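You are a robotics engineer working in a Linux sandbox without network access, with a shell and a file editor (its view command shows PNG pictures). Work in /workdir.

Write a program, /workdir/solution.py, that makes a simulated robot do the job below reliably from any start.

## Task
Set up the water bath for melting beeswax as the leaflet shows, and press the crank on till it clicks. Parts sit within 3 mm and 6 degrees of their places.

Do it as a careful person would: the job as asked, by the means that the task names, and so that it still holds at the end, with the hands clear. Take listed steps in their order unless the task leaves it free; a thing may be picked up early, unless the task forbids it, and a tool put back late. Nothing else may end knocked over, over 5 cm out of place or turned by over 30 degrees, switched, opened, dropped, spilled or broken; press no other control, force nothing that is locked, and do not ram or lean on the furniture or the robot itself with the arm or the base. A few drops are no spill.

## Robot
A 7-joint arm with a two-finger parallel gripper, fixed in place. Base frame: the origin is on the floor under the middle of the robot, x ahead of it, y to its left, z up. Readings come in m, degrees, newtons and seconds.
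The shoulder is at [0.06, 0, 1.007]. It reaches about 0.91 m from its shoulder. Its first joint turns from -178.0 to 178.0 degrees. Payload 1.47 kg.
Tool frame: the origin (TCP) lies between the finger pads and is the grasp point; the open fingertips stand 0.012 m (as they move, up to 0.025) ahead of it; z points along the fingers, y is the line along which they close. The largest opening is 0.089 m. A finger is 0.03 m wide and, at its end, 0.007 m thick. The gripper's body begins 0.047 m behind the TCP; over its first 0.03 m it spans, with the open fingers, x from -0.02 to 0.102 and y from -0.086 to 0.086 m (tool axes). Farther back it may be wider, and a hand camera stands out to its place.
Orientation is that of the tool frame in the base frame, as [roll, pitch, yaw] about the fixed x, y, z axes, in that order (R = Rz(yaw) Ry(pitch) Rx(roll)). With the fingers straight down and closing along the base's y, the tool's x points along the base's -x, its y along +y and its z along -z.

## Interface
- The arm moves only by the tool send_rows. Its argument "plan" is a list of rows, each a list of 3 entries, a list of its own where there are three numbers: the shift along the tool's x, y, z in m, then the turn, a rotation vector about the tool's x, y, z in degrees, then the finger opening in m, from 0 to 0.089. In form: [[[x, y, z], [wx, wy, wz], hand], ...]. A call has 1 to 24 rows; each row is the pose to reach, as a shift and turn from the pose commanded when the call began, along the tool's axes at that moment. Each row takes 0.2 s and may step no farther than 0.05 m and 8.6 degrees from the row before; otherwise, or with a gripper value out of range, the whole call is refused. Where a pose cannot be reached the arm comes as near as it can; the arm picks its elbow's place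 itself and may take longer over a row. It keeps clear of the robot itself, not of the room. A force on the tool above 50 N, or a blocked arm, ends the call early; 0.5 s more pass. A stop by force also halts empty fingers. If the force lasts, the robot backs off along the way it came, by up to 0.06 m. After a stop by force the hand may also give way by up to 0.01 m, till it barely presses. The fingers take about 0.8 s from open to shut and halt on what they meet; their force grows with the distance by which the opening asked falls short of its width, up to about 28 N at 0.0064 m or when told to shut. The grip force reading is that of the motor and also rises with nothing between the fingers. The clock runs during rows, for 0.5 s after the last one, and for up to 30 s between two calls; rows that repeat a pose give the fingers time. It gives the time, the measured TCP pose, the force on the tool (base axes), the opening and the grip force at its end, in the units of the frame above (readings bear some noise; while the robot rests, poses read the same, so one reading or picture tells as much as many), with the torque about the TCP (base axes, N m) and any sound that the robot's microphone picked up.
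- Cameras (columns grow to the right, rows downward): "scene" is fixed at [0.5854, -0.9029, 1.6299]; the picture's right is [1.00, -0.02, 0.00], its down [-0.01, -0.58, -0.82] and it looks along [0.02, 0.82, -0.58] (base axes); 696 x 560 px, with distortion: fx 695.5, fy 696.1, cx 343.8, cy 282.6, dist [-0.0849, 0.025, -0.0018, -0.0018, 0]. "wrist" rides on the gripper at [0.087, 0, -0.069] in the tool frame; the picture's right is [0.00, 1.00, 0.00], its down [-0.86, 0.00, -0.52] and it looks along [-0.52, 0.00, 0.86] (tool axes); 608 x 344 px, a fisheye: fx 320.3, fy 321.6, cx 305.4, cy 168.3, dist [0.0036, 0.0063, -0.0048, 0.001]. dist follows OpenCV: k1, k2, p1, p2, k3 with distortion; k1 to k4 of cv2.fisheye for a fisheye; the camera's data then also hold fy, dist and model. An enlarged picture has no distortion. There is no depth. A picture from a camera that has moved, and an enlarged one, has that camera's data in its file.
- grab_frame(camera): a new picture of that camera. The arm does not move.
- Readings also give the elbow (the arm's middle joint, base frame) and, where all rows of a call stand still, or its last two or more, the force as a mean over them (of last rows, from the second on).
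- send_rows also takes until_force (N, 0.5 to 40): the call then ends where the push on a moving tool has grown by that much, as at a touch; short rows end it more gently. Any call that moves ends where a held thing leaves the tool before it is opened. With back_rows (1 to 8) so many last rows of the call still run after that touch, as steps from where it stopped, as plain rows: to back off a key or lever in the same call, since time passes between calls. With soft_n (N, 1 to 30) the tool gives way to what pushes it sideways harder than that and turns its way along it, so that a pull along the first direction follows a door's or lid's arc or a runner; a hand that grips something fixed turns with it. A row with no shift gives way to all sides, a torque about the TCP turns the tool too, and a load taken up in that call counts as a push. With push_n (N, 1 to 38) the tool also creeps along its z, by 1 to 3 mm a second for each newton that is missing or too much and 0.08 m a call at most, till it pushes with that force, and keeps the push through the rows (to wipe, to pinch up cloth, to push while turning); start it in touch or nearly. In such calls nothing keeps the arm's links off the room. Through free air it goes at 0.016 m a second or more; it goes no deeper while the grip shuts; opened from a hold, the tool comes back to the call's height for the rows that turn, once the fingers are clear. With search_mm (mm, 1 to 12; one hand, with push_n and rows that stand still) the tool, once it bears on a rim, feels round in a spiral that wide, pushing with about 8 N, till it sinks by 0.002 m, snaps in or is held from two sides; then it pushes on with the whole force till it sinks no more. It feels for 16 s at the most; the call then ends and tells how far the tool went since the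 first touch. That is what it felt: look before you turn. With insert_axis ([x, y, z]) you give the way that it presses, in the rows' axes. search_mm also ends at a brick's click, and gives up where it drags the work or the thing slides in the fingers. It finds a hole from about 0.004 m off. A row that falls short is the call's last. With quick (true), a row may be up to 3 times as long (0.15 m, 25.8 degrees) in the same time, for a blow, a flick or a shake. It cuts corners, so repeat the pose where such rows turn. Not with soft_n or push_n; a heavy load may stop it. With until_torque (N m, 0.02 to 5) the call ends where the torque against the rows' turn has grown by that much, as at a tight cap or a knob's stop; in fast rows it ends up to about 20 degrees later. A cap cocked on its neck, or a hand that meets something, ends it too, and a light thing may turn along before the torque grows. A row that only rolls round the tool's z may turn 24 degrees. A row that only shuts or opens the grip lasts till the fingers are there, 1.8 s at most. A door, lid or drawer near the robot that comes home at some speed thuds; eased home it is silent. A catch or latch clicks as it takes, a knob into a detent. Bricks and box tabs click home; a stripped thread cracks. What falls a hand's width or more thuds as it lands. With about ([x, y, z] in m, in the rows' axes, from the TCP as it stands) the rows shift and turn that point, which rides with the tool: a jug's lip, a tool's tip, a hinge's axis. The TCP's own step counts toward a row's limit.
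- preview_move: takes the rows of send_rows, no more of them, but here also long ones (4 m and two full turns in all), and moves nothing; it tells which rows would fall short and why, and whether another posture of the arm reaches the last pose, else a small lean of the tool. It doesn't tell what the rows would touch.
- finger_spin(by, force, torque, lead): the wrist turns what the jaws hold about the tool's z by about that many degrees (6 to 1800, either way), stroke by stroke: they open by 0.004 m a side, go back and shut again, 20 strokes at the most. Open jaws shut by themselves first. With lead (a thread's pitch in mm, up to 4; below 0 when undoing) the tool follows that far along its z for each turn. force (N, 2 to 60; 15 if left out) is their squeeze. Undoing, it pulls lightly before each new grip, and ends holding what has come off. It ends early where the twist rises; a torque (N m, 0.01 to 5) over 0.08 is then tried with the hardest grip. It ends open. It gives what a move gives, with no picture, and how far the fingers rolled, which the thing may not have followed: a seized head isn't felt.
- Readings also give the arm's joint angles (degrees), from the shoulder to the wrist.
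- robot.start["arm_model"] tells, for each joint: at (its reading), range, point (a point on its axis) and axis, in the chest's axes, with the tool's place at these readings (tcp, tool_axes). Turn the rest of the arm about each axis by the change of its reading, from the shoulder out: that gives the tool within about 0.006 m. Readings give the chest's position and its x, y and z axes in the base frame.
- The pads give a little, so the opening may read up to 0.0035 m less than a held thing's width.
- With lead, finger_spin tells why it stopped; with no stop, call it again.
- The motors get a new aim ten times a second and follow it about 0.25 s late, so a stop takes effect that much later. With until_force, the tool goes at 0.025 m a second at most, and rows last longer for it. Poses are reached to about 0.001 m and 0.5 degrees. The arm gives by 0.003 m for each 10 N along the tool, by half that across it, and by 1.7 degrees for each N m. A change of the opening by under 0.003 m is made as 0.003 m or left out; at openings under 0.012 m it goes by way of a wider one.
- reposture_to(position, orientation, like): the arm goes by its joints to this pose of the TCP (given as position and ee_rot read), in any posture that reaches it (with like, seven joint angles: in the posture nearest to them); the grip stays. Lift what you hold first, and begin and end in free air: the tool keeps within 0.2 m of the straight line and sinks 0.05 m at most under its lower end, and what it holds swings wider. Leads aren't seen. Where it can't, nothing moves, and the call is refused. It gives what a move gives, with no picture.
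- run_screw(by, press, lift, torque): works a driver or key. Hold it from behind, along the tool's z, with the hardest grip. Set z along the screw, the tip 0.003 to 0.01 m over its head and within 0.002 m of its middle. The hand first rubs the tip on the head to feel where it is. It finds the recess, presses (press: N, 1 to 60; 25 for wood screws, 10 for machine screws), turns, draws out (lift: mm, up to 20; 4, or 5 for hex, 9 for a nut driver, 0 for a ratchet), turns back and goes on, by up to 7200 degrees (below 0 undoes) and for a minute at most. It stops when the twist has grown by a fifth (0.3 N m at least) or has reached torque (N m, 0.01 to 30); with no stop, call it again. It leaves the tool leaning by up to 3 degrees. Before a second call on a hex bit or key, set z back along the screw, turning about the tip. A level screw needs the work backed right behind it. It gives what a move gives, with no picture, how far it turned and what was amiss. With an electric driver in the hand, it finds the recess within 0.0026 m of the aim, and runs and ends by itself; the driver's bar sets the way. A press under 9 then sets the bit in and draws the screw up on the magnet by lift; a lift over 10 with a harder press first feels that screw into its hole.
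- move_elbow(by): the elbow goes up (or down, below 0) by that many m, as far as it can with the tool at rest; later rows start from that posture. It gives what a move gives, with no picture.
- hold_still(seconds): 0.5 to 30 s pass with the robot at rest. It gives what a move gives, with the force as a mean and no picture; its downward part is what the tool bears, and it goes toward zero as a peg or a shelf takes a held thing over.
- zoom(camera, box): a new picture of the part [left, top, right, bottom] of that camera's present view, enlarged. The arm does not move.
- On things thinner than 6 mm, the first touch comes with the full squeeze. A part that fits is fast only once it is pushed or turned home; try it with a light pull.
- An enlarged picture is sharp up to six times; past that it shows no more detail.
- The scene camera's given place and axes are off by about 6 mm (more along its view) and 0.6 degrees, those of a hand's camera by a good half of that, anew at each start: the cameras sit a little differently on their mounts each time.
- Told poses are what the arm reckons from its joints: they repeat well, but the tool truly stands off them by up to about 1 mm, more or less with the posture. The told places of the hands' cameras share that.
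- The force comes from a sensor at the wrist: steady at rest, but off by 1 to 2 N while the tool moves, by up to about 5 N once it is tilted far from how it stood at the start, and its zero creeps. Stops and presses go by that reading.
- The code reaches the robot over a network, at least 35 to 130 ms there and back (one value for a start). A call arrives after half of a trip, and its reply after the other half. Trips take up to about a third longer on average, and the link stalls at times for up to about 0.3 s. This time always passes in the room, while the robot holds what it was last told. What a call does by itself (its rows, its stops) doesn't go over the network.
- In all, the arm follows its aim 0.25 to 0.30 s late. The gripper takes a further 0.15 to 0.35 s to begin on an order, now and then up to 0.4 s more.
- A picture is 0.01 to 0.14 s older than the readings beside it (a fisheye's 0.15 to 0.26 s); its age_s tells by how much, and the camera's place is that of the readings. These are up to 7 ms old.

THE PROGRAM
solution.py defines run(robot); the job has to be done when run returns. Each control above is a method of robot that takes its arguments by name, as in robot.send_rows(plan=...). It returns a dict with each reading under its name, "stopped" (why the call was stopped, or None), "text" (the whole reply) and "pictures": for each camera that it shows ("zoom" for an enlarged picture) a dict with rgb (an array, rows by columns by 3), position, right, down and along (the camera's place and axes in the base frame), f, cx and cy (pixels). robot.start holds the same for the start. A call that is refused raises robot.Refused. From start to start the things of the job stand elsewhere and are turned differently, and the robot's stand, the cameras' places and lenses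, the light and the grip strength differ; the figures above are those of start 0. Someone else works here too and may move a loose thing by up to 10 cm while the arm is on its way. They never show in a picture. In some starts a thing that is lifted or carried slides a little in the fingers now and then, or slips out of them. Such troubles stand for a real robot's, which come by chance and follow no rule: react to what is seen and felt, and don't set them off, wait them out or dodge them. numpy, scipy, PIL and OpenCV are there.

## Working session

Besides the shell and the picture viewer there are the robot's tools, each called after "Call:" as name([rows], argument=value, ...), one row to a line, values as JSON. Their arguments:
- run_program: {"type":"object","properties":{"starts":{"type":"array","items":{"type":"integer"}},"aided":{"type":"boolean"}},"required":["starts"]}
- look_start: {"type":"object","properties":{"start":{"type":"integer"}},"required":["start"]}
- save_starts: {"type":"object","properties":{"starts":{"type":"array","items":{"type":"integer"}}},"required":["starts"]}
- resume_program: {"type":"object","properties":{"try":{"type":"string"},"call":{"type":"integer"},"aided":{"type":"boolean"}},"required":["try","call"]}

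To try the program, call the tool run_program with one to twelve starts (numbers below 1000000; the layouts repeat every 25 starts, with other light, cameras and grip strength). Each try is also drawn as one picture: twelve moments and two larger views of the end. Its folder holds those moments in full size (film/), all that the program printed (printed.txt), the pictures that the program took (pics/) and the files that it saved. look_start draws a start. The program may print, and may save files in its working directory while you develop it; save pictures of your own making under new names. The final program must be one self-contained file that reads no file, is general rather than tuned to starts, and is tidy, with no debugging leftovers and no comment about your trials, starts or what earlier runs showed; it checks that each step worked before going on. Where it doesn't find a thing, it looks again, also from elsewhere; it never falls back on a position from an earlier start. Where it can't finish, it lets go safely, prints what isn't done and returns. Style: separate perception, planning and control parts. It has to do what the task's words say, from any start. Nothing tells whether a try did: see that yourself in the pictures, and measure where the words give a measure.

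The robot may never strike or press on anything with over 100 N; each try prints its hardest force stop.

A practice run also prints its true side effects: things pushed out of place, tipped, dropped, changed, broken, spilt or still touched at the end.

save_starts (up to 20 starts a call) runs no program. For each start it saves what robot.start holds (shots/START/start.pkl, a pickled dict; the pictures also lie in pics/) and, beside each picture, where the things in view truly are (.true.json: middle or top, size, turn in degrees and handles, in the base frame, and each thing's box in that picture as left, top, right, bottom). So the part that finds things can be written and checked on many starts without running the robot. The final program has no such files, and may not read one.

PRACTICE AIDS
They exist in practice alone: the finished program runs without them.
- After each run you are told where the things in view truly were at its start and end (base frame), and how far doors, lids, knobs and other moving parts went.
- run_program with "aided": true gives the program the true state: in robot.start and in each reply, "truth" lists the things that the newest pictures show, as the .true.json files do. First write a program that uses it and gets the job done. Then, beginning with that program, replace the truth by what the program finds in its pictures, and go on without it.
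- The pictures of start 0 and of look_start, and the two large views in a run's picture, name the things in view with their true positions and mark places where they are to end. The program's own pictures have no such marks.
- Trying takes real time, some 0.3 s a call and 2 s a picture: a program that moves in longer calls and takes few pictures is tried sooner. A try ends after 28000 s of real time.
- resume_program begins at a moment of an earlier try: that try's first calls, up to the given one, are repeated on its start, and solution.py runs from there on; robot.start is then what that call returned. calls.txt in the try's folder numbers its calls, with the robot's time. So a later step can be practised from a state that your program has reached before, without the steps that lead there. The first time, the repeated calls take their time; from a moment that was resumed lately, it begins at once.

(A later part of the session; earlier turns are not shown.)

```bash
cd /workdir && cat src/a_geometry.py src/b_shape.py src/c_parts.py
```

```text
"""Sets up the water bath of the leaflet.

In the leaflet's order: the stand stays where it is; then come the tea light, the
pan, the cover, the beaker, the paddle, the lid, the crank and the thermometer.

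The file has five parts: geometry, the shapes of the things, perception, planning
and control. Lengths are in metres, except that shapes are drawn in millimetres.
"""
import collections
import contextlib
import functools
import itertools

import cv2
import numpy as np
from scipy.spatial import ConvexHull
from scipy.spatial.transform import Rotation, Slerp

# ======================================================================
# Geometry
# ======================================================================

MM = 0.001
X, Y, Z = np.eye(3)


def unit(v):
    v = np.asarray(v, float)
    return v / np.maximum(np.linalg.norm(v, axis=-1, keepdims=True), 1e-12)


def rotation(vector):
    return Rotation.from_rotvec(vector).as_matrix()


def rotation_vector(matrix):
    return Rotation.from_matrix(matrix).as_rotvec()


def about(axis, degrees):
    return rotation(np.radians(degrees) * np.asarray(axis, float))


def frame(turn=np.eye(3), origin=(0.0, 0.0, 0.0)):
    pose = np.eye(4)
    pose[:3, :3], pose[:3, 3] = turn, origin
    return pose


def frames(turns, origins):
    """A stack of poses; either argument may be one for all."""
    poses = np.tile(np.eye(4), np.broadcast_shapes(np.shape(turns)[:-2], np.shape(origins)[:-1]) + (1, 1))
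    poses[:, :3, :3], poses[:, :3, 3] = turns, origins
    return poses


def inverse(pose):
    return frame(pose[:3, :3].T, -pose[:3, :3].T @ pose[:3, 3])


def spun(pose, degrees):
    """The pose turned about its own z; several angles give a stack."""
    degrees = np.asarray(degrees, float)
    return pose @ (frames(about(Z, degrees[:, None]), np.zeros(3)) if degrees.ndim else frame(about(Z, degrees)))


def backed(tool, distance):
    """The tool drawn back along its fingers."""
    return tool @ frame(origin=-distance * Z)


def tilt(pose):
    """Degrees between a pose's z and the vertical."""
    return np.degrees(np.arccos(np.clip(pose[..., 2, 2], -1, 1)))


def carry(pose, points):
    """Points of a frame in its parent's axes; a stack of poses gives a stack of point sets."""
    moved = np.asarray(points) @ np.swapaxes(pose[..., :3, :3], -1, -2)
    return moved + (pose[:3, 3] if pose.ndim == 2 else pose[:, None, :3, 3])


def shifted(pose, shift):
    """The pose (or stack of poses) moved along the base's axes."""
    moved = pose.copy()
    moved[..., :3, 3] += shift
    return moved


def twisted(pose, twist):
    """The pose shifted by twist[:3] and turned by twist[3:], both in its own axes."""
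    return pose @ frame(rotation(twist[3:]), twist[:3])


def angle_between(a, b):
    return float(np.degrees(np.arccos(np.clip(unit(a) @ unit(b), -1, 1))))


def turn_onto(a, b):
    """The shortest rotation that takes direction a to direction b."""
    return about(unit(np.cross(a, b)), angle_between(a, b))


def levelled(pose):
    """The pose stood upright, facing the same way."""
    return frame(about(Z, heading(pose[:3, 0])), pose[:3, 3])


def unspun(pose, like):
    """The pose turned about its own z to come as near as it can to another."""
    return frame(turn_onto(like[:3, 2], pose[:3, 2]) @ like[:3, :3], pose[:3, 3])


def pose_gap(a, b):
    """Distance and angle (degrees) between two poses."""
    return (float(np.linalg.norm(a[:3, 3] - b[:3, 3])),
            float(np.degrees(np.linalg.norm(rotation_vector(a[:3, :3].T @ b[:3, :3])))))


def straight_path(a, b, step=0.02, degrees=6.0):
    """Evenly spaced poses from a (left out) to b."""
    distance, angle = pose_gap(a, b)
    count = int(max(1, np.ceil(distance / step), np.ceil(angle / degrees)))
    turn = rotation_vector(a[:3, :3].T @ b[:3, :3])
    return np.array([frame(a[:3, :3] @ rotation(turn * s), a[:3, 3] + (b[:3, 3] - a[:3, 3]) * s)
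                     for s in np.arange(1, count + 1) / count])


def step_lengths(path, step, degrees):
    """The path's steps, counted in the given distance or angle, whichever makes more."""
    turns = rotation_vector(np.swapaxes(path[:-1, :3, :3], 1, 2) @ path[1:, :3, :3])
    return np.maximum(np.linalg.norm(np.diff(path[:, :3, 3], axis=0), axis=1) / step,
                      np.degrees(np.linalg.norm(turns, axis=1)) / degrees)


def paced(path, step, degrees):
    """Poses along the path (its start left out) that are no farther apart than given, with a gentle start and end."""
    progress = np.r_[0, np.cumsum(step_lengths(path, step, degrees) + 1e-6)]
    count = int(np.ceil(progress[-1])) + (2 if progress[-1] > 2 else 0)
    pace = np.minimum(3, np.minimum(np.arange(count), np.arange(count)[::-1]) + 1)
    marks = np.minimum(np.cumsum(pace) / pace.sum(), 1) * progress[-1]
    turns = Slerp(progress, Rotation.from_matrix(path[:, :3, :3]))(marks).as_matrix()
    return frames(turns, np.transpose([np.interp(marks, progress, axis) for axis in path[:, :3, 3].T]))


def ramp(value, low, high):
    return np.clip((value - low) / (high - low), 0, 1)


def wrap(degrees, period=360.0):
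    return (degrees + period / 2) % period - period / 2


def heading(direction):
    return float(np.degrees(np.arctan2(direction[1], direction[0])))


# ======================================================================
# Shapes
# ======================================================================

class Solid:
    """A convex block given by its bounding planes, with an optional convex bore."""

    def __init__(self, planes, corners, bore=None):
        self.planes, self.corners, self.bore = planes, corners, bore
        self.centre = (corners.min(0) + corners.max(0)) / 2
        self.radius = np.linalg.norm(corners - self.centre, axis=1).max()

    def distance(self, points):
        """Signed distance of points; never more than the true one."""
        distance = (points @ self.planes[:, :3].T - self.planes[:, 3]).max(-1)
        if self.bore is not None:
            distance = np.maximum(distance, -self.bore.distance(points))
        return distance

    def skin(self, spacing):
        low, high = self.corners.min(0), self.corners.max(0)
        axes = [np.linspace(a, b, int(np.ceil((b - a) / spacing)) + 1) for a, b in zip(low, high)]
        points = np.stack(np.meshgrid(*axes), -1).reshape(-1, 3)
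        points = points[np.abs(self.distance(points)) < 0.55 * spacing]
        heights = points @ self.planes[:, :3].T - self.planes[:, 3]
        points = points - np.maximum(heights.max(1), 0)[:, None] * self.planes[heights.argmax(1), :3]
        return points[self.distance(points) < 0.0005]

    def span(self, points, eye, shrink):
        """Where the lines from points (0) to the eye (1) enter and leave the block."""
        room = self.planes[:, 3] - shrink - points @ self.planes[:, :3].T
        rate = (eye - points) @ self.planes[:, :3].T
        cross = room / np.where(np.abs(rate) < 1e-12, 1e-12, rate)
        return (np.where(rate <= -1e-12, cross, 0.0).max(1).clip(0, None),
                np.where(rate > -1e-12, cross, 1.0).min(1).clip(None, 1))

    def hides(self, points, eye, shrink):
        enter, leave = self.span(points, eye, shrink)
        hidden = enter < leave
        if self.bore is not None:
            bore_enter, bore_leave = self.bore.span(points, eye, -shrink)
            hidden &= ~((bore_enter <= enter) & (bore_leave >= leave))
        return hidden


def block(x, y, z, bore=None):
    """A box between the given limits (mm)."""
    low, high = np.sort(np.array([x, y, z], float), axis=1).T * MM
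    planes = np.vstack([np.c_[np.eye(3), high], np.c_[-np.eye(3), -low]])
    return Solid(planes, np.array(list(itertools.product(*zip(low, high)))), bore)


def hull(corners):
    """The convex block spanned by the corners (mm)."""
    corners = np.array(corners, float) * MM
    return Solid(np.unique(ConvexHull(corners).equations.round(7), axis=0) * [1, 1, 1, -1], corners)


def turned(profile, x=0.0, bore=None):
    """A convex body of revolution about an upright axis at x; profile: (radius, z) upwards, mm."""
    profile, centre = np.array(profile, float) * MM, X * x * MM
    sides = 32 if profile[:, 0].max() > 0.015 else 16
    angles = np.arange(sides) * 2 * np.pi / sides
    outward = np.c_[np.cos(angles), np.sin(angles), np.zeros(sides)]
    planes = [[0, 0, -1, -profile[0, 1]], [0, 0, 1, profile[-1, 1]]]
    for (r0, z0), (r1, z1) in zip(profile, profile[1:]):
        normals = unit(outward * (z1 - z0) - Z * (r1 - r0))
        touch = centre + outward * r0 * np.cos(np.pi / sides) + Z * z0
        planes.extend(np.c_[normals, (normals * touch).sum(1)])
    return Solid(np.array(planes), np.vstack([centre + outward * r + Z * z for r, z in profile]), bore)


def bore(radius, x=0.0):
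    return turned([(radius, -500), (radius, 500)], x)


def line(a, b, weight=1.0, spacing=2.5):
    """Samples of a straight edge: rows of point, direction and weight."""
    a, b = np.array(a, float), np.array(b, float)
    count = max(2, int(np.linalg.norm(b - a) / spacing))
    steps = (np.arange(count)[:, None] + 0.5) / count
    return np.c_[(a + (b - a) * steps) * MM, np.tile(unit(b - a), (count, 1)), np.full(count, weight)]


def loop(corners, weight=1.0, spacing=2.5):
    return np.vstack([line(a, b, weight, spacing) for a, b in zip(corners, corners[1:] + corners[:1])])


def rectangle(half_x, half_y, z, weight=1.0, x=0.0, spacing=4.0):
    return loop([(x + i * half_x, j * half_y, z) for i, j in ((1, 1), (-1, 1), (-1, -1), (1, -1))],
                weight, spacing)


def uprights(half_x, half_y, z0, z1, weight=1.0):
    return np.vstack([line((i * half_x, j * half_y, z0), (i * half_x, j * half_y, z1), weight, 4.0)
                      for i in (1, -1) for j in (1, -1)])


def circle(radius, z, weight=1.0, x=0.0):
    count = int(max(16, 2.6 * radius))
    angles = np.arange(count) * 2 * np.pi / count
    cos, sin, zero = np.cos(angles), np.sin(angles), np.zeros(count)
    return np.c_[(x + radius * cos) * MM, radius * sin * MM, zero + z * MM, -sin, cos, zero, zero + weight]


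def flank(profile, weight=1.0, x=0.0):
    """Samples of a surface of revolution, whose outline depends on the view: x, radius, z, slope, weight."""
    rows = []
    for (r0, z0), (r1, z1) in zip(profile, profile[1:]):
        samples = line((r0, 0, z0), (r1, 0, z1), weight, 1.8)
        rows.extend([x * MM, r, z, (r1 - r0) / (z1 - z0), weight] for r, z in samples[:, [0, 2]])
    return np.array(rows)


class Shape:
    """What a thing fills (solids), the edges that it shows and some spots of known colour.

    facing tells, for colours that show on one side only, which way that side looks."""

    def __init__(self, solids, edges=(), flanks=(), spots=None, facing=None, clear=False):
        self.solids, self.facing, self.clear = solids, facing or {}, clear
        self.edges = np.vstack([np.zeros((0, 7)), *edges])
        self.flanks = np.vstack([np.zeros((0, 5)), *flanks])
        self.spots = {colour: np.array(points, float) * MM for colour, points in (spots or {}).items()}
        self.corners = np.vstack([solid.corners for solid in solids])
        self.low, self.high = self.corners.min(0), self.corners.max(0)
        self.centre = (self.low + self.high) / 2
        self.radius = np.linalg.norm(self.corners - self.centre, axis=1).max()

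    def contours(self, eye):
        """Edge and outline samples as seen from the eye, hidden ones included."""
        x, radius, z, slope, weight = self.flanks.T
        sideways = np.maximum(np.hypot(eye[0] - x, eye[1]), 1e-6)
        cosine = (radius + slope * (eye[2] - z)) / sideways
        rows = [self.edges]
        for sign in (1, -1):
            angle = np.arctan2(eye[1], eye[0] - x) + sign * np.arccos(cosine.clip(-1, 1))
            cos, sin = np.cos(angle), np.sin(angle)
            along = unit(np.c_[slope * cos, slope * sin, np.ones(len(x))])
            rows.append(np.c_[x + radius * cos, radius * sin, z, along, weight][np.abs(cosine) < 0.97])
        return np.vstack(rows)

    @functools.lru_cache(maxsize=None)
    def sketch(self, direction):
        """A few dozen contour samples that are visible from a direction."""
        eye = self.centre + unit(direction) * (0.35 + 2 * self.radius)
        rows = self.contours(eye)
        weight = rows[:, 6] * np.linalg.norm(np.cross(rows[:, 3:6], unit(direction)), axis=1)
        weight = np.where(self.hides(rows[:, :3], eye, 0.0002), 1e-9, weight)
        return rows[np.searchsorted(np.cumsum(weight), (np.arange(56) + 0.5) / 56 * weight.sum())]

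    @functools.lru_cache(maxsize=None)
    def skin(self, spacing):
        """Points all over the surface."""
        return np.vstack([solid.skin(spacing) for solid in self.solids])

    def hides(self, points, eye, shrink):
        hidden = np.zeros(len(points), bool)
        if self.clear or not len(points):
            return hidden
        rays = unit(eye - points)
        for solid in self.solids:
            offset = solid.centre - points
            near = ~hidden & (np.linalg.norm(np.cross(offset, rays), axis=1) < solid.radius + abs(shrink))
            if near.any():
                hidden[near] = solid.hides(points[near], eye, shrink)
        return hidden

    def distance(self, points, reach=0.03):
        """Signed distance of each point, capped at reach."""
        distance = np.full(len(points), reach)
        for solid in self.solids:
            near = ((points > solid.corners.min(0) - reach) & (points < solid.corners.max(0) + reach)).all(1)
            if near.any():
                distance[near] = np.minimum(distance[near], solid.distance(points[near]))
        return distance


def ring_of(radius, z, count=8, x=0.0):
    return [(x + radius * np.cos(a), radius * np.sin(a), z) for a in np.arange(count) * 2 * np.pi / count]


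def grid_of(xs, ys, z):
    return [(x, y, z) for x in xs for y in ys]


def board_shape():
    corners = [(i * (330 - inset), j * (160 - inset), z) for i in (1, -1) for j in (1, -1)
               for inset, z in ((0.2, 0), (0.2, 8.5), (2.5, 10))]
    return Shape([hull(corners)], [rectangle(329.8, 159.8, 8.5, spacing=10.0)])


def leaflet_shape():
    sheet = [(210, 0, 3), (210, 146, 261), (-210, 146, 261), (-210, 0, 3)]
    return Shape([hull(sheet + [(210, 193, 0), (-210, 193, 0)])], [loop(sheet, spacing=10.0)])


def stand_shape():
    solids = [block((-87.7, 87.7), (-57.7, 57.7), (0, 5.8)), turned([(23.5, 6), (23.5, 11)], bore=bore(20)),
              block((-87, 87), (-57, 57), (41, 45), block((-72, 72), (-42, 42), (0, 99))),
              block((-85, 85), (-55, 55), (45, 55), block((-80, 80), (-50, 50), (0, 99)))]
    solids += [block((i * 77, i * 87), (j * 47, j * 57), (6, 41)) for i in (1, -1) for j in (1, -1)]
    edges = [rectangle(87.7, 57.7, 5.7, 0.6), rectangle(87, 57, 45, 0.6), rectangle(87, 57, 41.2, 0.5),
             rectangle(72, 42, 45, 0.5), rectangle(72, 42, 41.2, 0.5), rectangle(85, 55, 54.8),
             rectangle(82, 52, 54.8, 0.5), circle(23.5, 11, 0.7), circle(20, 11, 0.7)]
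    return Shape(solids, edges, spots={"dark": grid_of((-60, -30, 30, 60), (-25, 25), 6)})


def tealight_shape():
    return Shape([turned([(19, 0), (19, 16)])], [circle(18.25, 16), circle(19, 0.5, 0.5)],
                 [flank([(19, 1), (19, 15)], 0.7)], {"yellow": ring_of(10, 16), "plain": ring_of(10, 0)},
                 facing={"yellow": Z, "plain": -Z})


def pan_shape():
    walls = block((-78, 78), (-48, 48), (0, 55), block((-75, 75), (-45, 45), (3, 99)))
    edges = [rectangle(78, 48, 55), rectangle(75, 45, 55), rectangle(78, 48, 0.2, 0.3), uprights(78, 48, 0, 55, 0.6)]
    return Shape([walls], edges, spots={"plain": grid_of((-50, 0, 50), (-25, 25), 50)})


SOCKET_X = 57


def cover_shape():
    knob = [(-57 + i * x, j * y, z) for i in (1, -1) for j in (1, -1)
            for x, y, z in ((13, 4.8, 11), (11.3, 6.5, 11), (13, 4.8, 30), (11.3, 6.5, 30), (11.3, 4.8, 32))]
    solids = [block((-81, 81), (-51, 51), (6, 11), bore(28)), block((-74, 74), (-44, 44), (0, 6), bore(28)),
              hull(knob), turned([(9, 11), (9, 23)], SOCKET_X, bore(2.6, SOCKET_X))]
    edges = [rectangle(81, 51, 10.9), rectangle(81, 51, 6.1, 0.4), circle(30, 11), circle(28, 8.7),
             circle(9.1, 23, 1, SOCKET_X), circle(5.5, 23, 1, SOCKET_X)]
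    edges += [line((-67, y, 31), (-47, y, 31)) for y in (5.7, -5.7)]
    edges += [line((x, y, 14), (x, y, 29), 0.5) for x in (-69.2, -44.8) for y in (5.7, -5.7)]
    return Shape(solids, edges, spots={"red": grid_of((-65, -25, 25, 65), (-40, 40), 11), "dark": [(-57, 0, 26)]})


def beaker_shape():
    edges = [circle(27, 85), circle(24, 85, 0.6), circle(27, 0.6, 0.4), circle(24, 4.5, 0.4)]
    edges += [circle(27.1, z, 0.5) for z in (25, 45, 65)]
    return Shape([turned([(27, 0), (27, 85)], bore=turned([(24, 4), (24, 99)]))], edges,
                 [flank([(27, 2), (27, 83)])], {"plain": [(0, 0, z) for z in (10, 25, 40)]}, clear=True)


def paddle_shape():
    shaft = [(4, 0), (4, 109), (2.5, 112)]
    blade = np.vstack([line((5, y, 45), (19, y, 45)) for y in (2, -2)]
                      + [line((22, y, 4), (22, y, 42), 0.7) for y in (2, -2)])
    edges = [np.c_[blade[:, :3] @ about(Z, a).T, blade[:, 3:6] @ about(Z, a).T, blade[:, 6]] for a in (0, 90, 180, 270)]
    solids = [turned(shaft), block((-22, 22), (-2, 2), (0, 45)), block((-2, 2), (-22, 22), (0, 45))]
    return Shape(solids, edges + [circle(2.5, 112)], [flank([(3.9, 46), (3.9, 109), (2.5, 112)])],
                 {"blue": [(0, 0, z) for z in (15, 30, 45, 70, 95)]})


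def lid_shape():
    solids = [turned([(28.5, 6), (28.5, 16)], bore=bore(4.6)), turned([(21, 0), (23, 6)], bore=bore(4.6))]
    return Shape(solids, [circle(28.5, 16), circle(4.6, 16), circle(28.5, 5.9, 0.5)],
                 [flank([(28.5, 6), (28.5, 16)], 0.6)], {"white": ring_of(16, 16)})


HUB_TOP = 0.0198


def crank_shape():
    hub, handle = [(11, 0), (11, 18), (9.5, 19.8)], [(5, 5), (7.5, 13), (7.5, 26), (4.9, 29)]
    solids = [turned(hub, bore=turned([(4.3, -9), (4.3, 15)])), block((8, 45.8), (-5.8, 5.8), (0.2, 4.8)),
              turned(handle, 40)]
    edges = [circle(11, 0), circle(9.5, 19.8, 0.5), circle(11, 18), circle(4.9, 29, 1, 40), circle(7.5, 26, 0.3, 40)]
    edges += [line((11, y, z), (45, y, z)) for y in (5.7, -5.7) for z in (0.3, 4.7)]
    edges += [line((45.7, -5, z), (45.7, 5, z)) for z in (0.3, 4.7)]
    return Shape(solids, edges, [flank(hub), flank(handle, 1, 40)],
                 {"dark": ring_of(4, 10, 4), "wood": [(40, 0, 16), (40, 0, 22)]})


def thermometer_shape():
    stem, neck, dial = [(0.6, 0), (2, 4), (2, 47.5)], [(5, 47.5), (5, 54)], [(16, 54), (17.5, 55.8), (17.5, 66)]
    edges = [circle(17.5, 66), circle(16.1, 66), circle(17.5, 55.8, 0.7), circle(5, 47.5, 0.4)]
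    return Shape([turned(stem), turned(neck), turned(dial)], edges, [flank(stem), flank(neck, 0.6), flank(dial)],
                 {"plain": ring_of(8, 61, 4)})


def holder_shape():
    foot, post = [(30, 0), (30, 2.8), (29, 4)], [(8, 4), (8, 55)]
    return Shape([turned(foot), turned(post, bore=bore(2.6))],
                 [circle(30, 2.7, 0.5), circle(29, 4), circle(8, 55), circle(4.9, 55)], [flank(post)],
                 {"plain": ring_of(20, 4)})


SHAPES = {"board": board_shape(), "leaflet": leaflet_shape(), "stand": stand_shape(), "tealight": tealight_shape(),
          "pan": pan_shape(), "cover": cover_shape(), "beaker": beaker_shape(), "paddle": paddle_shape(),
          "lid": lid_shape(), "crank": crank_shape(), "thermometer": thermometer_shape(), "holder": holder_shape()}

FENCE_SHAPE = Shape([block((-400, 400), (-220, 220), (0, 130))], clear=True)

# After how many degrees about its own z a thing looks the same again; 0 for round ones.
SYMMETRY = {"board": 180, "leaflet": 360, "stand": 180, "tealight": 0, "pan": 180, "cover": 360, "beaker": 0,
            "paddle": 90, "lid": 0, "crank": 360, "thermometer": 0, "holder": 0}

# Where a part belongs: on which thing, where on it, at which turns (None for any) and how deep
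# it goes in (all mm and degrees).
Seat = collections.namedtuple("Seat", "parent x z turns depth")
SEATS = {"tealight": Seat("stand", 0, 6, None, 5),
         "pan": Seat("stand", 0, 45, (0, 180), 10),
         "cover": Seat("pan", 0, 49, (0, 180), 6),
         "beaker": Seat("cover", 0, -43, None, 54),
         "paddle": Seat("beaker", 0, 4, (0, 90, 180, 270), 81),
         "lid": Seat("beaker", 0, 79, None, 37),
         "crank": Seat("paddle", 0, 97, (0, 90, 180, 270), 15),
         "thermometer": Seat("cover", SOCKET_X, -24.5, None, 47.5)}

# Where the pads may pinch a part: along an upright line at (x, y) from low to high, closing along
# the azimuth on that width (mm and degrees), and what speaks against it.
Hold = collections.namedtuple("Hold", "x y low high azimuth width cost")
HUB_HOLDS = [Hold(0, 0, 2, 18, azimuth, 22, abs(azimuth - 90) / 200) for azimuth in range(45, 136, 15)]
HOLDS = {"tealight": [Hold(0, 0, 3, 16, 90, 38, 0)],
         "pan": [Hold(x, y, 28, 55, 90, 3, abs(x) / 80) for x in (0, -25, 25) for y in (46.5, -46.5)]
                + [Hold(x, 0, 28, 55, 0, 3, 0.8) for x in (76.5, -76.5)],
         "cover": [Hold(-57, 0, 13, 30, 0, 26, 0), Hold(-57, 0, 13, 30, 90, 13, 0.2)]
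                  + [Hold(SOCKET_X, 0, 12, 23, azimuth, 18, 1.0 + abs(azimuth) / 60) for azimuth in range(-60, 91, 30)],
         "beaker": [Hold(0, 0, 60, 85, 90, 54, 0)],
         "paddle": [Hold(0, 0, 86, 109, azimuth, 8, 0) for azimuth in range(0, 180, 15)],
         "lid": [Hold(0, 0, 6, 16, 90, 57, 0)],
         "crank": HUB_HOLDS + [Hold(18.25, 0, 9, 23, azimuth, 58.5, 0.8) for azimuth in (0, -6, 6)]
                  + [Hold(0, 0, 6, 18, azimuth, 22, 0.8) for azimuth in (0, -15, 15)],
         "thermometer": [Hold(0, 0, 56, 66, 90, 35, 0), Hold(0, 0, 18, 45, 90, 4, 1.0)]}

OPEN = 0.089
LINK_RADIUS, LINK_SHADOW = 0.062, 0.085
WRIST_CAMERA = frame(about(Y, -31.1) @ about(Z, 90), (0.087, 0.0, -0.069))


def fingertip(opening):
    """How far the fingertips stand ahead of the TCP; the fingers swing on links 55 mm long."""
    return np.sqrt(0.055 ** 2 - (opening / 2 - 0.009) ** 2) - 0.03


@functools.lru_cache(maxsize=None)
def finger_shape(opening):
    half, tip = opening / 2 / MM, fingertip(opening) / MM
    solids = []
    for side in (1, -1):
        outline = [(x, side * (half + y), tip + z) for y in (0.2, 7)
                   for x, z in ((16, -39), (16, -3), (13, 0), (-13, 0), (-16, -3), (-16, -39))]
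        solids += [hull(outline), block((-10, 10), (side * (half + 7), side * (half + 14)), (tip - 45, tip - 16))]
    return Shape(solids)


CAMERA_SHAPE = Shape([block((66, 104), (-14, 14), (-92, -52)),
                      hull([(x, y, z + dz) for x, z in ((30, -124), (75, -92)) for y in (6, -6) for dz in (7, -7)])])


@functools.lru_cache(maxsize=None)
def palm_shape(opening):
    """The hand behind the fingers: links, body and the box on its back."""
    half, tip = opening / 2 / MM, fingertip(opening) / MM
    solids = [hull([(i * x, j * 52, z) for x, z in ((20, -47), (38, -145)) for i in (1, -1) for j in (1, -1)]),
              block((-58, -30), (-15, 15), (-125, -85)), turned([(48, -200), (48, -145)])]
    for side in (1, -1):
        inner = [(half + 4, tip - 42), (half + 12, tip - 39), (half + 18, tip - 46), (26, -80), (14, -76)]
        outer = [(half + 12, tip - 42), (half + 32, tip - 57), (min(half + 53, 87), tip - 72),
                 (min(half + 53, 87), -86), (45, -95), (half + 8, tip - 52)]
        for outline, width in ((inner, 16), (outer, 10)):
            solids.append(hull([(x, side * y, z) for y, z in outline for x in (width, -width)]))
    return Shape(solids)


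@functools.lru_cache(maxsize=None)
def hand_shape(opening):
    """The whole hand, with those edges of the fingers that the wrist camera sees against the background."""
    half, tip = opening / 2 / MM, fingertip(opening) / MM
    edges = []
    for side in (1, -1):
        pad = side * (half + 0.2)
        edges += [line((-14.5, pad, tip - 33), (-14.5, pad, tip - 5), 1.0, 1.0),
                  line((-11, pad, tip - 0.85), (9, pad, tip - 0.85), 1.0, 1.0),
                  line((14.5, side * (half + 2.5), tip - 0.5), (14.5, side * (half + 6), tip - 0.5), 1.0, 0.3),
                  line((16, side * (half + 7.05), tip - 14), (16, side * (half + 7.05), tip - 4), 1.0, 0.7)]
    return Shape(finger_shape(opening).solids + palm_shape(opening).solids, edges)
```

```bash
cd /workdir && cat src/d_fit.py
```

```text
# ======================================================================
# Perception: pictures, and fitting shapes to their edges
# ======================================================================

DIRECTIONS = 8
EDGE_NOISE = 0.0004
FINE_BLURS = (0.001, 0.0007, 0.0005, 0.0004, 0.0003)


class Body:
    """A shape at a pose: in the base frame or, while it is held, in the tool frame."""

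    def __init__(self, name, shape, pose, held=False):
        self.name, self.shape, self.pose, self.held = name, shape, pose, held

    def placed(self, tool):
        return tool @ self.pose if self.held else self.pose

    def moved(self, pose, held=False):
        return Body(self.name, self.shape, pose, held)

    @property
    def centre(self):
        return carry(self.pose, self.shape.centre)


def hand_body(opening):
    return Body("hand", hand_shape(round(opening, 4)), np.eye(4), held=True)


CAMERA_BODY = Body("camera", CAMERA_SHAPE, np.eye(4), held=True)


def camera_pose(picture):
    axes = np.c_[picture["right"], picture["down"], picture["along"]]
    return frame(Rotation.from_matrix(axes).as_matrix(), picture["position"])


class Camera:
    """A camera's lens, how far it truly sits from its told place (error) and how the board's colour looks to it."""

    def __init__(self, name, picture, mount_doubt, view_doubt):
        self.name, self.mount_doubt, self.view_doubt = name, mount_doubt, view_doubt
        self.error, self.beige = np.zeros(6), None
        self.fisheye = picture.get("model") == "fisheye"
        self.focus = np.array([picture["f"], picture.get("fy", picture["f"])])
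        self.middle = np.array([picture["cx"], picture["cy"]])
        self.dist = picture.get("dist", [0.0] * 5)
        self.size = np.array(picture["rgb"].shape[1::-1])

    def pixels(self, points):
        """Where points in the camera's axes appear in its plain, distorted picture."""
        flat = points[:, :2] / np.maximum(points[:, 2:], 1e-3)
        r, k = np.maximum(np.linalg.norm(flat, axis=1, keepdims=True), 1e-9), self.dist
        if self.fisheye:
            angle = np.arctan(r)
            scale = angle * np.polyval([k[3], k[2], k[1], k[0], 1], angle ** 2) / r
        else:
            scale = np.polyval([k[1], k[0], 1], np.minimum(r, 1.0) ** 2)
        return flat * scale * self.focus + self.middle


class View:
    """An undistorted picture with the camera's pose and the hand's state."""

    COLOUR_AXES = np.array([[1 / 3, 1 / 3, 1 / 3], [0.9, -0.9, 0.0], [0.35, 0.35, -0.7]], np.float32)

    def __init__(self, picture, camera, tool, opening, links=np.zeros((0, 3))):
        self.rgb, self.camera, self.opening, self.links = picture["rgb"], camera, opening, links
        self.focus, self.middle = picture["f"], np.array([picture["cx"], picture["cy"]])
        self.told, self.size = camera_pose(picture), np.array(self.rgb.shape[1::-1])
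        if camera.name == "wrist":
            self.told[:3, 3] = carry(tool, WRIST_CAMERA[:3, 3])
            tool = self.told @ inverse(WRIST_CAMERA)
        self.tool, self.slip = tool, np.zeros(6)
        self.hand = [hand_body(opening)] + [CAMERA_BODY] * (camera.name != "wrist")
        self._levels, self._oriented = {}, None

    @property
    def pose(self):
        return twisted(twisted(self.told, self.camera.error), self.slip)

    def project(self, points):
        """Pixels and depths of points in the base frame."""
        local = carry(inverse(self.pose), points)
        depth = np.maximum(local[..., 2], 1e-3)
        return local[..., :2] / depth[..., None] * self.focus + self.middle, depth

    def inside(self, pixels, margin=2):
        return ((pixels > margin) & (pixels < self.size - 1 - margin)).all(-1)

    def level(self, halvings):
        """Log brightness and two colour channels, halved in size so often, and their grain."""
        if halvings not in self._levels:
            if halvings:
                image = cv2.pyrDown(self.level(halvings - 1)[0])
            else:
                image = cv2.GaussianBlur(self.rgb.astype(np.float32), (0, 0), 0.7)
                image = np.log(image + 25.0) @ self.COLOUR_AXES.T
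            self._levels[halvings] = image, float(np.median(np.linalg.norm(np.diff(image[::4], axis=1), axis=2)))
        return self._levels[halvings]

    def oriented_edges(self):
        """For each of the directions, how strong (0 to 255) an edge runs that way through each pixel."""
        if self._oriented is None:
            image, grain = self.level(0)
            image = cv2.GaussianBlur(image, (0, 0), 0.8)
            dx, dy = (cv2.Sobel(image, cv2.CV_32F, *order, scale=0.25) for order in ((1, 0), (0, 1)))
            cosine, sine = (dy * dy - dx * dx).sum(2), -2 * (dx * dy).sum(2)
            slope = np.sqrt(np.hypot(cosine, sine))
            sharp = (slope - cv2.blur(slope, (9, 9))).clip(0, None)
            strength = 255 * sharp ** 2 / (sharp ** 2 + (0.8 * grain + 0.008) ** 2)
            angle, steps = np.arctan2(sine, cosine), np.arange(DIRECTIONS, dtype=np.float32)[:, None, None]
            likeness = np.cos(angle - steps * np.float32(2 * np.pi / DIRECTIONS)).clip(0, None)
            self._oriented = (strength * likeness ** 2).astype(np.uint8)
        return self._oriented


def sample(image, pixels):
    """The image's values at an array of pixel positions."""
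    grid = pixels.reshape(len(pixels), -1, 2).astype(np.float32)
    values = cv2.remap(image, grid, None, cv2.INTER_LINEAR, borderMode=cv2.BORDER_REPLICATE)
    return values.reshape(pixels.shape[:-1] + image.shape[2:])


def hidden_by(bodies, links, tool, eye, points, own=None):
    """Which points the bodies or the arm's links hide from the eye; the hand gets a safety rim."""
    rays, links = unit(points - eye), links - eye
    nearest = np.minimum(rays @ links.T, np.linalg.norm(points - eye, axis=1)[:, None]).clip(0, None)
    hidden = ((links ** 2).sum(1) - 2 * nearest * (rays @ links.T) + nearest ** 2 < LINK_SHADOW ** 2).any(1)
    for body in bodies:
        back = inverse(body.placed(tool))
        shrink = 0.0002 if body is own else -0.001 if body.name in ("hand", "camera") else 0.0005
        hidden[~hidden] = body.shape.hides(carry(back, points[~hidden]), carry(back, eye), shrink)
    return hidden


class Trace:
    """A body's visible contour points in one view, and the picture's edges across each of them."""

    STEPS = 24

    def __init__(self, view, body, others, reach):
        self.view, self.body = view, body
        pose, eye = body.placed(view.tool), view.pose[:3, 3]
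        rows = body.shape.contours(carry(inverse(pose), eye))
        points, along = carry(pose, rows[:, :3]), rows[:, 3:6] @ pose[:3, :3].T
        pixels, depth = view.project(points)
        tangent = (view.project(points + along * 1e-4)[0] - pixels) * (depth / view.focus / 1e-4)[:, None]
        keep = view.inside(pixels, 4) & (np.linalg.norm(tangent, axis=1) > 0.25)
        keep[keep] = ~hidden_by([body] + others, view.links, view.tool, eye, points[keep], body)
        self.rows, self.points, self.pixels = rows[keep], points[keep], pixels[keep]
        self.weight = rows[keep, 6] * np.minimum(1.0, np.linalg.norm(tangent[keep], axis=1) + 0.2)
        self.count = int(keep.sum())
        if not self.count:
            return
        tangent = unit(tangent[keep])
        self.normal = np.c_[-tangent[:, 1], tangent[:, 0]]
        slant = ((self.pixels - view.middle) * self.normal).sum(1) / view.focus
        self.gradient = np.c_[self.normal, -slant] @ view.pose[:3, :3].T
        self._read_edges(tangent, depth[keep] / view.focus, reach)

    def _read_edges(self, tangent, grain_size, reach):
        """Fills offsets (m across the contour) and strengths (0 to 1) of the edges within reach."""
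        pixel = float(np.median(grain_size))
        halvings = int(max(0, np.ceil(np.log2(reach / pixel / self.STEPS))))
        image, grain = self.view.level(halvings)
        scale = 2 ** halvings
        half = int(np.clip(np.ceil(reach / pixel / scale), 4, self.STEPS)) + 3
        across = np.arange(-half, half + 1)
        taps = np.linspace(-1, 1, 5) * np.clip(0.0009 / pixel / scale, 1.0, 5.0)
        grid = (self.pixels[:, None, None] / scale + across[:, None, None] * self.normal[:, None, None]
                + taps[:, None] * tangent[:, None, None])
        profile = sample(image, grid).mean(2)
        slope = np.linalg.norm(profile[:, 2:] - profile[:, :-2], axis=2)
        padded = np.pad(slope, ((0, 0), (2, 2)), mode="edge")
        before, here, after = slope[:, :-2], slope[:, 1:-1], slope[:, 2:]
        sharp = here - 0.7 * np.minimum(padded[:, :-6], padded[:, 6:])
        strength = sharp ** 2 / (sharp ** 2 + (2.0 * grain + 0.015) ** 2)
        self.strength = np.where((here > before) & (here >= after) & (sharp > 0), strength, 0.0)
        bend = np.maximum(2 * here - before - after, 1e-9)
        self.step = (grain_size * scale)[:, None]
        self.offsets = (across[2:-2] + np.clip(0.5 * (after - before) / bend, -0.5, 0.5)) * self.step

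    def rates(self, pose):
        """How each offset changes as the contour is twisted in the axes of the given frame."""
        lever = np.cross(self.points - pose[:3, 3], self.gradient)
        return np.c_[self.gradient @ pose[:3, :3], lever @ pose[:3, :3]]

    def body_rates(self, pivot):
        """The same for a frame that is given as the body's pose is."""
        return self.rates(self.view.tool @ pivot if self.body.held else pivot)

    def support(self, shift, blur):
        """Each edge's strength, faded with its distance from the shifted contour."""
        blur = np.maximum(blur, 0.8 * self.step)
        return self.strength * np.exp(-0.5 * ((self.offsets - shift) / blur) ** 2)

    def match(self, blur):
        """The offset of the best edge for each point, and the trust in it."""
        support = self.support(0.0, blur)
        best = support.argmax(1)[:, None]
        return (np.take_along_axis(self.offsets, best, 1)[:, 0],
                np.take_along_axis(support, best, 1)[:, 0] * self.weight)

    def accumulate(self, normal, right, rates, blur):
        """Adds the matched edges to the normal equations of a least-squares problem."""
        offset, trust = self.match(blur)
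        weighted = rates.T * trust / (EDGE_NOISE ** 2 + 4 * self.step[:, 0] ** 2)
        return normal + weighted @ rates, right + weighted @ offset

    def ratings(self, shifts, blur):
        """The summed support for each of many sets of shifts."""
        grid = np.arange(-self.STEPS - 1, self.STEPS + 2)
        table = np.stack([self.support(k * self.step, blur).max(1) for k in grid], 1) * self.weight[:, None]
        table[:, [0, -1]] = 0
        index = np.rint(shifts / self.step[:, 0]).astype(int).clip(grid[0], grid[-1]) - grid[0]
        return table[np.arange(self.count), index].sum(1)


def traces_of(body, views, scene, reach):
    traces = []
    for view in views:
        others = [other for other in [*scene, *view.hand] if other.name != body.name]
        traces.append(Trace(view, body, others, reach))
    return [trace for trace in traces if trace.count]


def doubt(shift, tilt, spin=None, lift=None):
    """Standard deviations of a twist: shift and lift in m, tilt and spin (about z) in degrees."""
    spin, lift = tilt if spin is None else spin, shift if lift is None else lift
    return np.r_[shift, shift, lift, np.radians([tilt, tilt, spin])]


def pivot_of(body):
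    """The frame in which a body's doubt is given: at its middle or, if it is held, between the pads."""
    return frame(origin=0.012 * Z if body.held else body.centre)


def twist_body(body, pivot, twist):
    body.pose = twisted(pivot, twist) @ inverse(pivot) @ body.pose


def hunt(body, views, scene, spread, rounds=2):
    """Random search, within the spread, for the pose at which the contours find most edges."""
    random = np.random.default_rng(0)
    for _ in range(rounds):
        pivot = pivot_of(body)
        reach = 2.2 * max(spread[:3].max(), 0.7 * spread[3:].max() * body.shape.radius, 0.0007)
        traces = traces_of(body, views, scene, reach)
        if not traces:
            return
        rates = [trace.body_rates(pivot) for trace in traces]
        seeds = np.zeros((1, 6))
        for width, count in ((1.0, 2500), (0.3, 1000), (0.1, 500)):
            twists = seeds[random.integers(len(seeds), size=count)] + random.normal(size=(count, 6)) * spread * width
            twists[:len(seeds)] = seeds
            blur = reach * (0.02 + 0.07 * width)
            rating = sum(trace.ratings(twists @ rate.T, blur) for trace, rate in zip(traces, rates))
            rating *= np.exp(-0.01 * ((twists / spread) ** 2).sum(1))
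            seeds = twists[np.argsort(-rating)[:10]]
        twist_body(body, pivot, seeds[0])
        spread = spread * 0.4


def settle(body, views, scene, spread):
    """Least-squares polish of a pose; returns its agreement."""
    done = np.zeros(6)
    for blur in FINE_BLURS:
        pivot = pivot_of(body)
        normal, right = np.diag(spread ** -2.0), -done / spread ** 2
        for trace in traces_of(body, views, scene, 3 * blur):
            normal, right = trace.accumulate(normal, right, trace.body_rates(pivot), blur)
        twist = np.linalg.solve(normal, right)
        twist_body(body, pivot, twist)
        done += twist
    return agreement(body, views, scene)


def agreement(body, views, scene, blur=0.0005):
    """The share of a body's visible contours that lies on edges of the pictures."""
    traces = traces_of(body, views, scene, 3 * blur)
    return sum(trace.match(blur)[1].sum() for trace in traces) / (sum(t.weight.sum() for t in traces) + 5.0)


def share_in_sight(body, view, scene):
    """How much of a body's contours the view shows, of those that face it."""
    eye = carry(inverse(body.placed(view.tool)), view.pose[:3, 3])
    facing = ~body.shape.hides(body.shape.contours(eye)[:, :3], eye, 0.0002)
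    return sum(trace.count for trace in traces_of(body, [view], scene, 0.001)) / max(facing.sum(), 1)


def adjust(free, known, views, scene, cameras, blurs):
    """Joint least squares for the free bodies (pairs of body and spread), the cameras' mounts and each view's slip."""
    bodies = [body for body, _ in free]
    column = {id(item): slice(6 * i, 6 * i + 6) for i, item in enumerate(bodies + cameras + views)}
    sigma = np.concatenate([spread for _, spread in free] + [camera.mount_doubt for camera in cameras]
                           + [view.camera.view_doubt for view in views])
    done = np.concatenate([np.zeros(6 * len(free))] + [c.error for c in cameras] + [view.slip for view in views])
    for blur in blurs:
        normal, right = np.diag(sigma ** -2.0), -done / sigma ** 2
        for body in bodies + known:
            for trace in traces_of(body, views, scene, 3 * blur):
                rates, view = np.zeros((trace.count, len(sigma))), trace.view
                if body in bodies:
                    rates[:, column[id(body)]] = trace.body_rates(pivot_of(body))
                if not (body.held and view.camera.name == "wrist"):
                    rates[:, column[id(view)]] = -trace.rates(view.pose)
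                if view.camera in cameras:
                    rates[:, column[id(view.camera)]] = -trace.rates(view.pose)
                normal, right = trace.accumulate(normal, right, rates, blur)
        change = np.linalg.solve(normal, right)
        done = done + change
        for body in bodies:
            twist_body(body, pivot_of(body), change[column[id(body)]])
        for camera in cameras:
            camera.error = done[column[id(camera)]]
        for view in views:
            view.slip = done[column[id(view)]]
```

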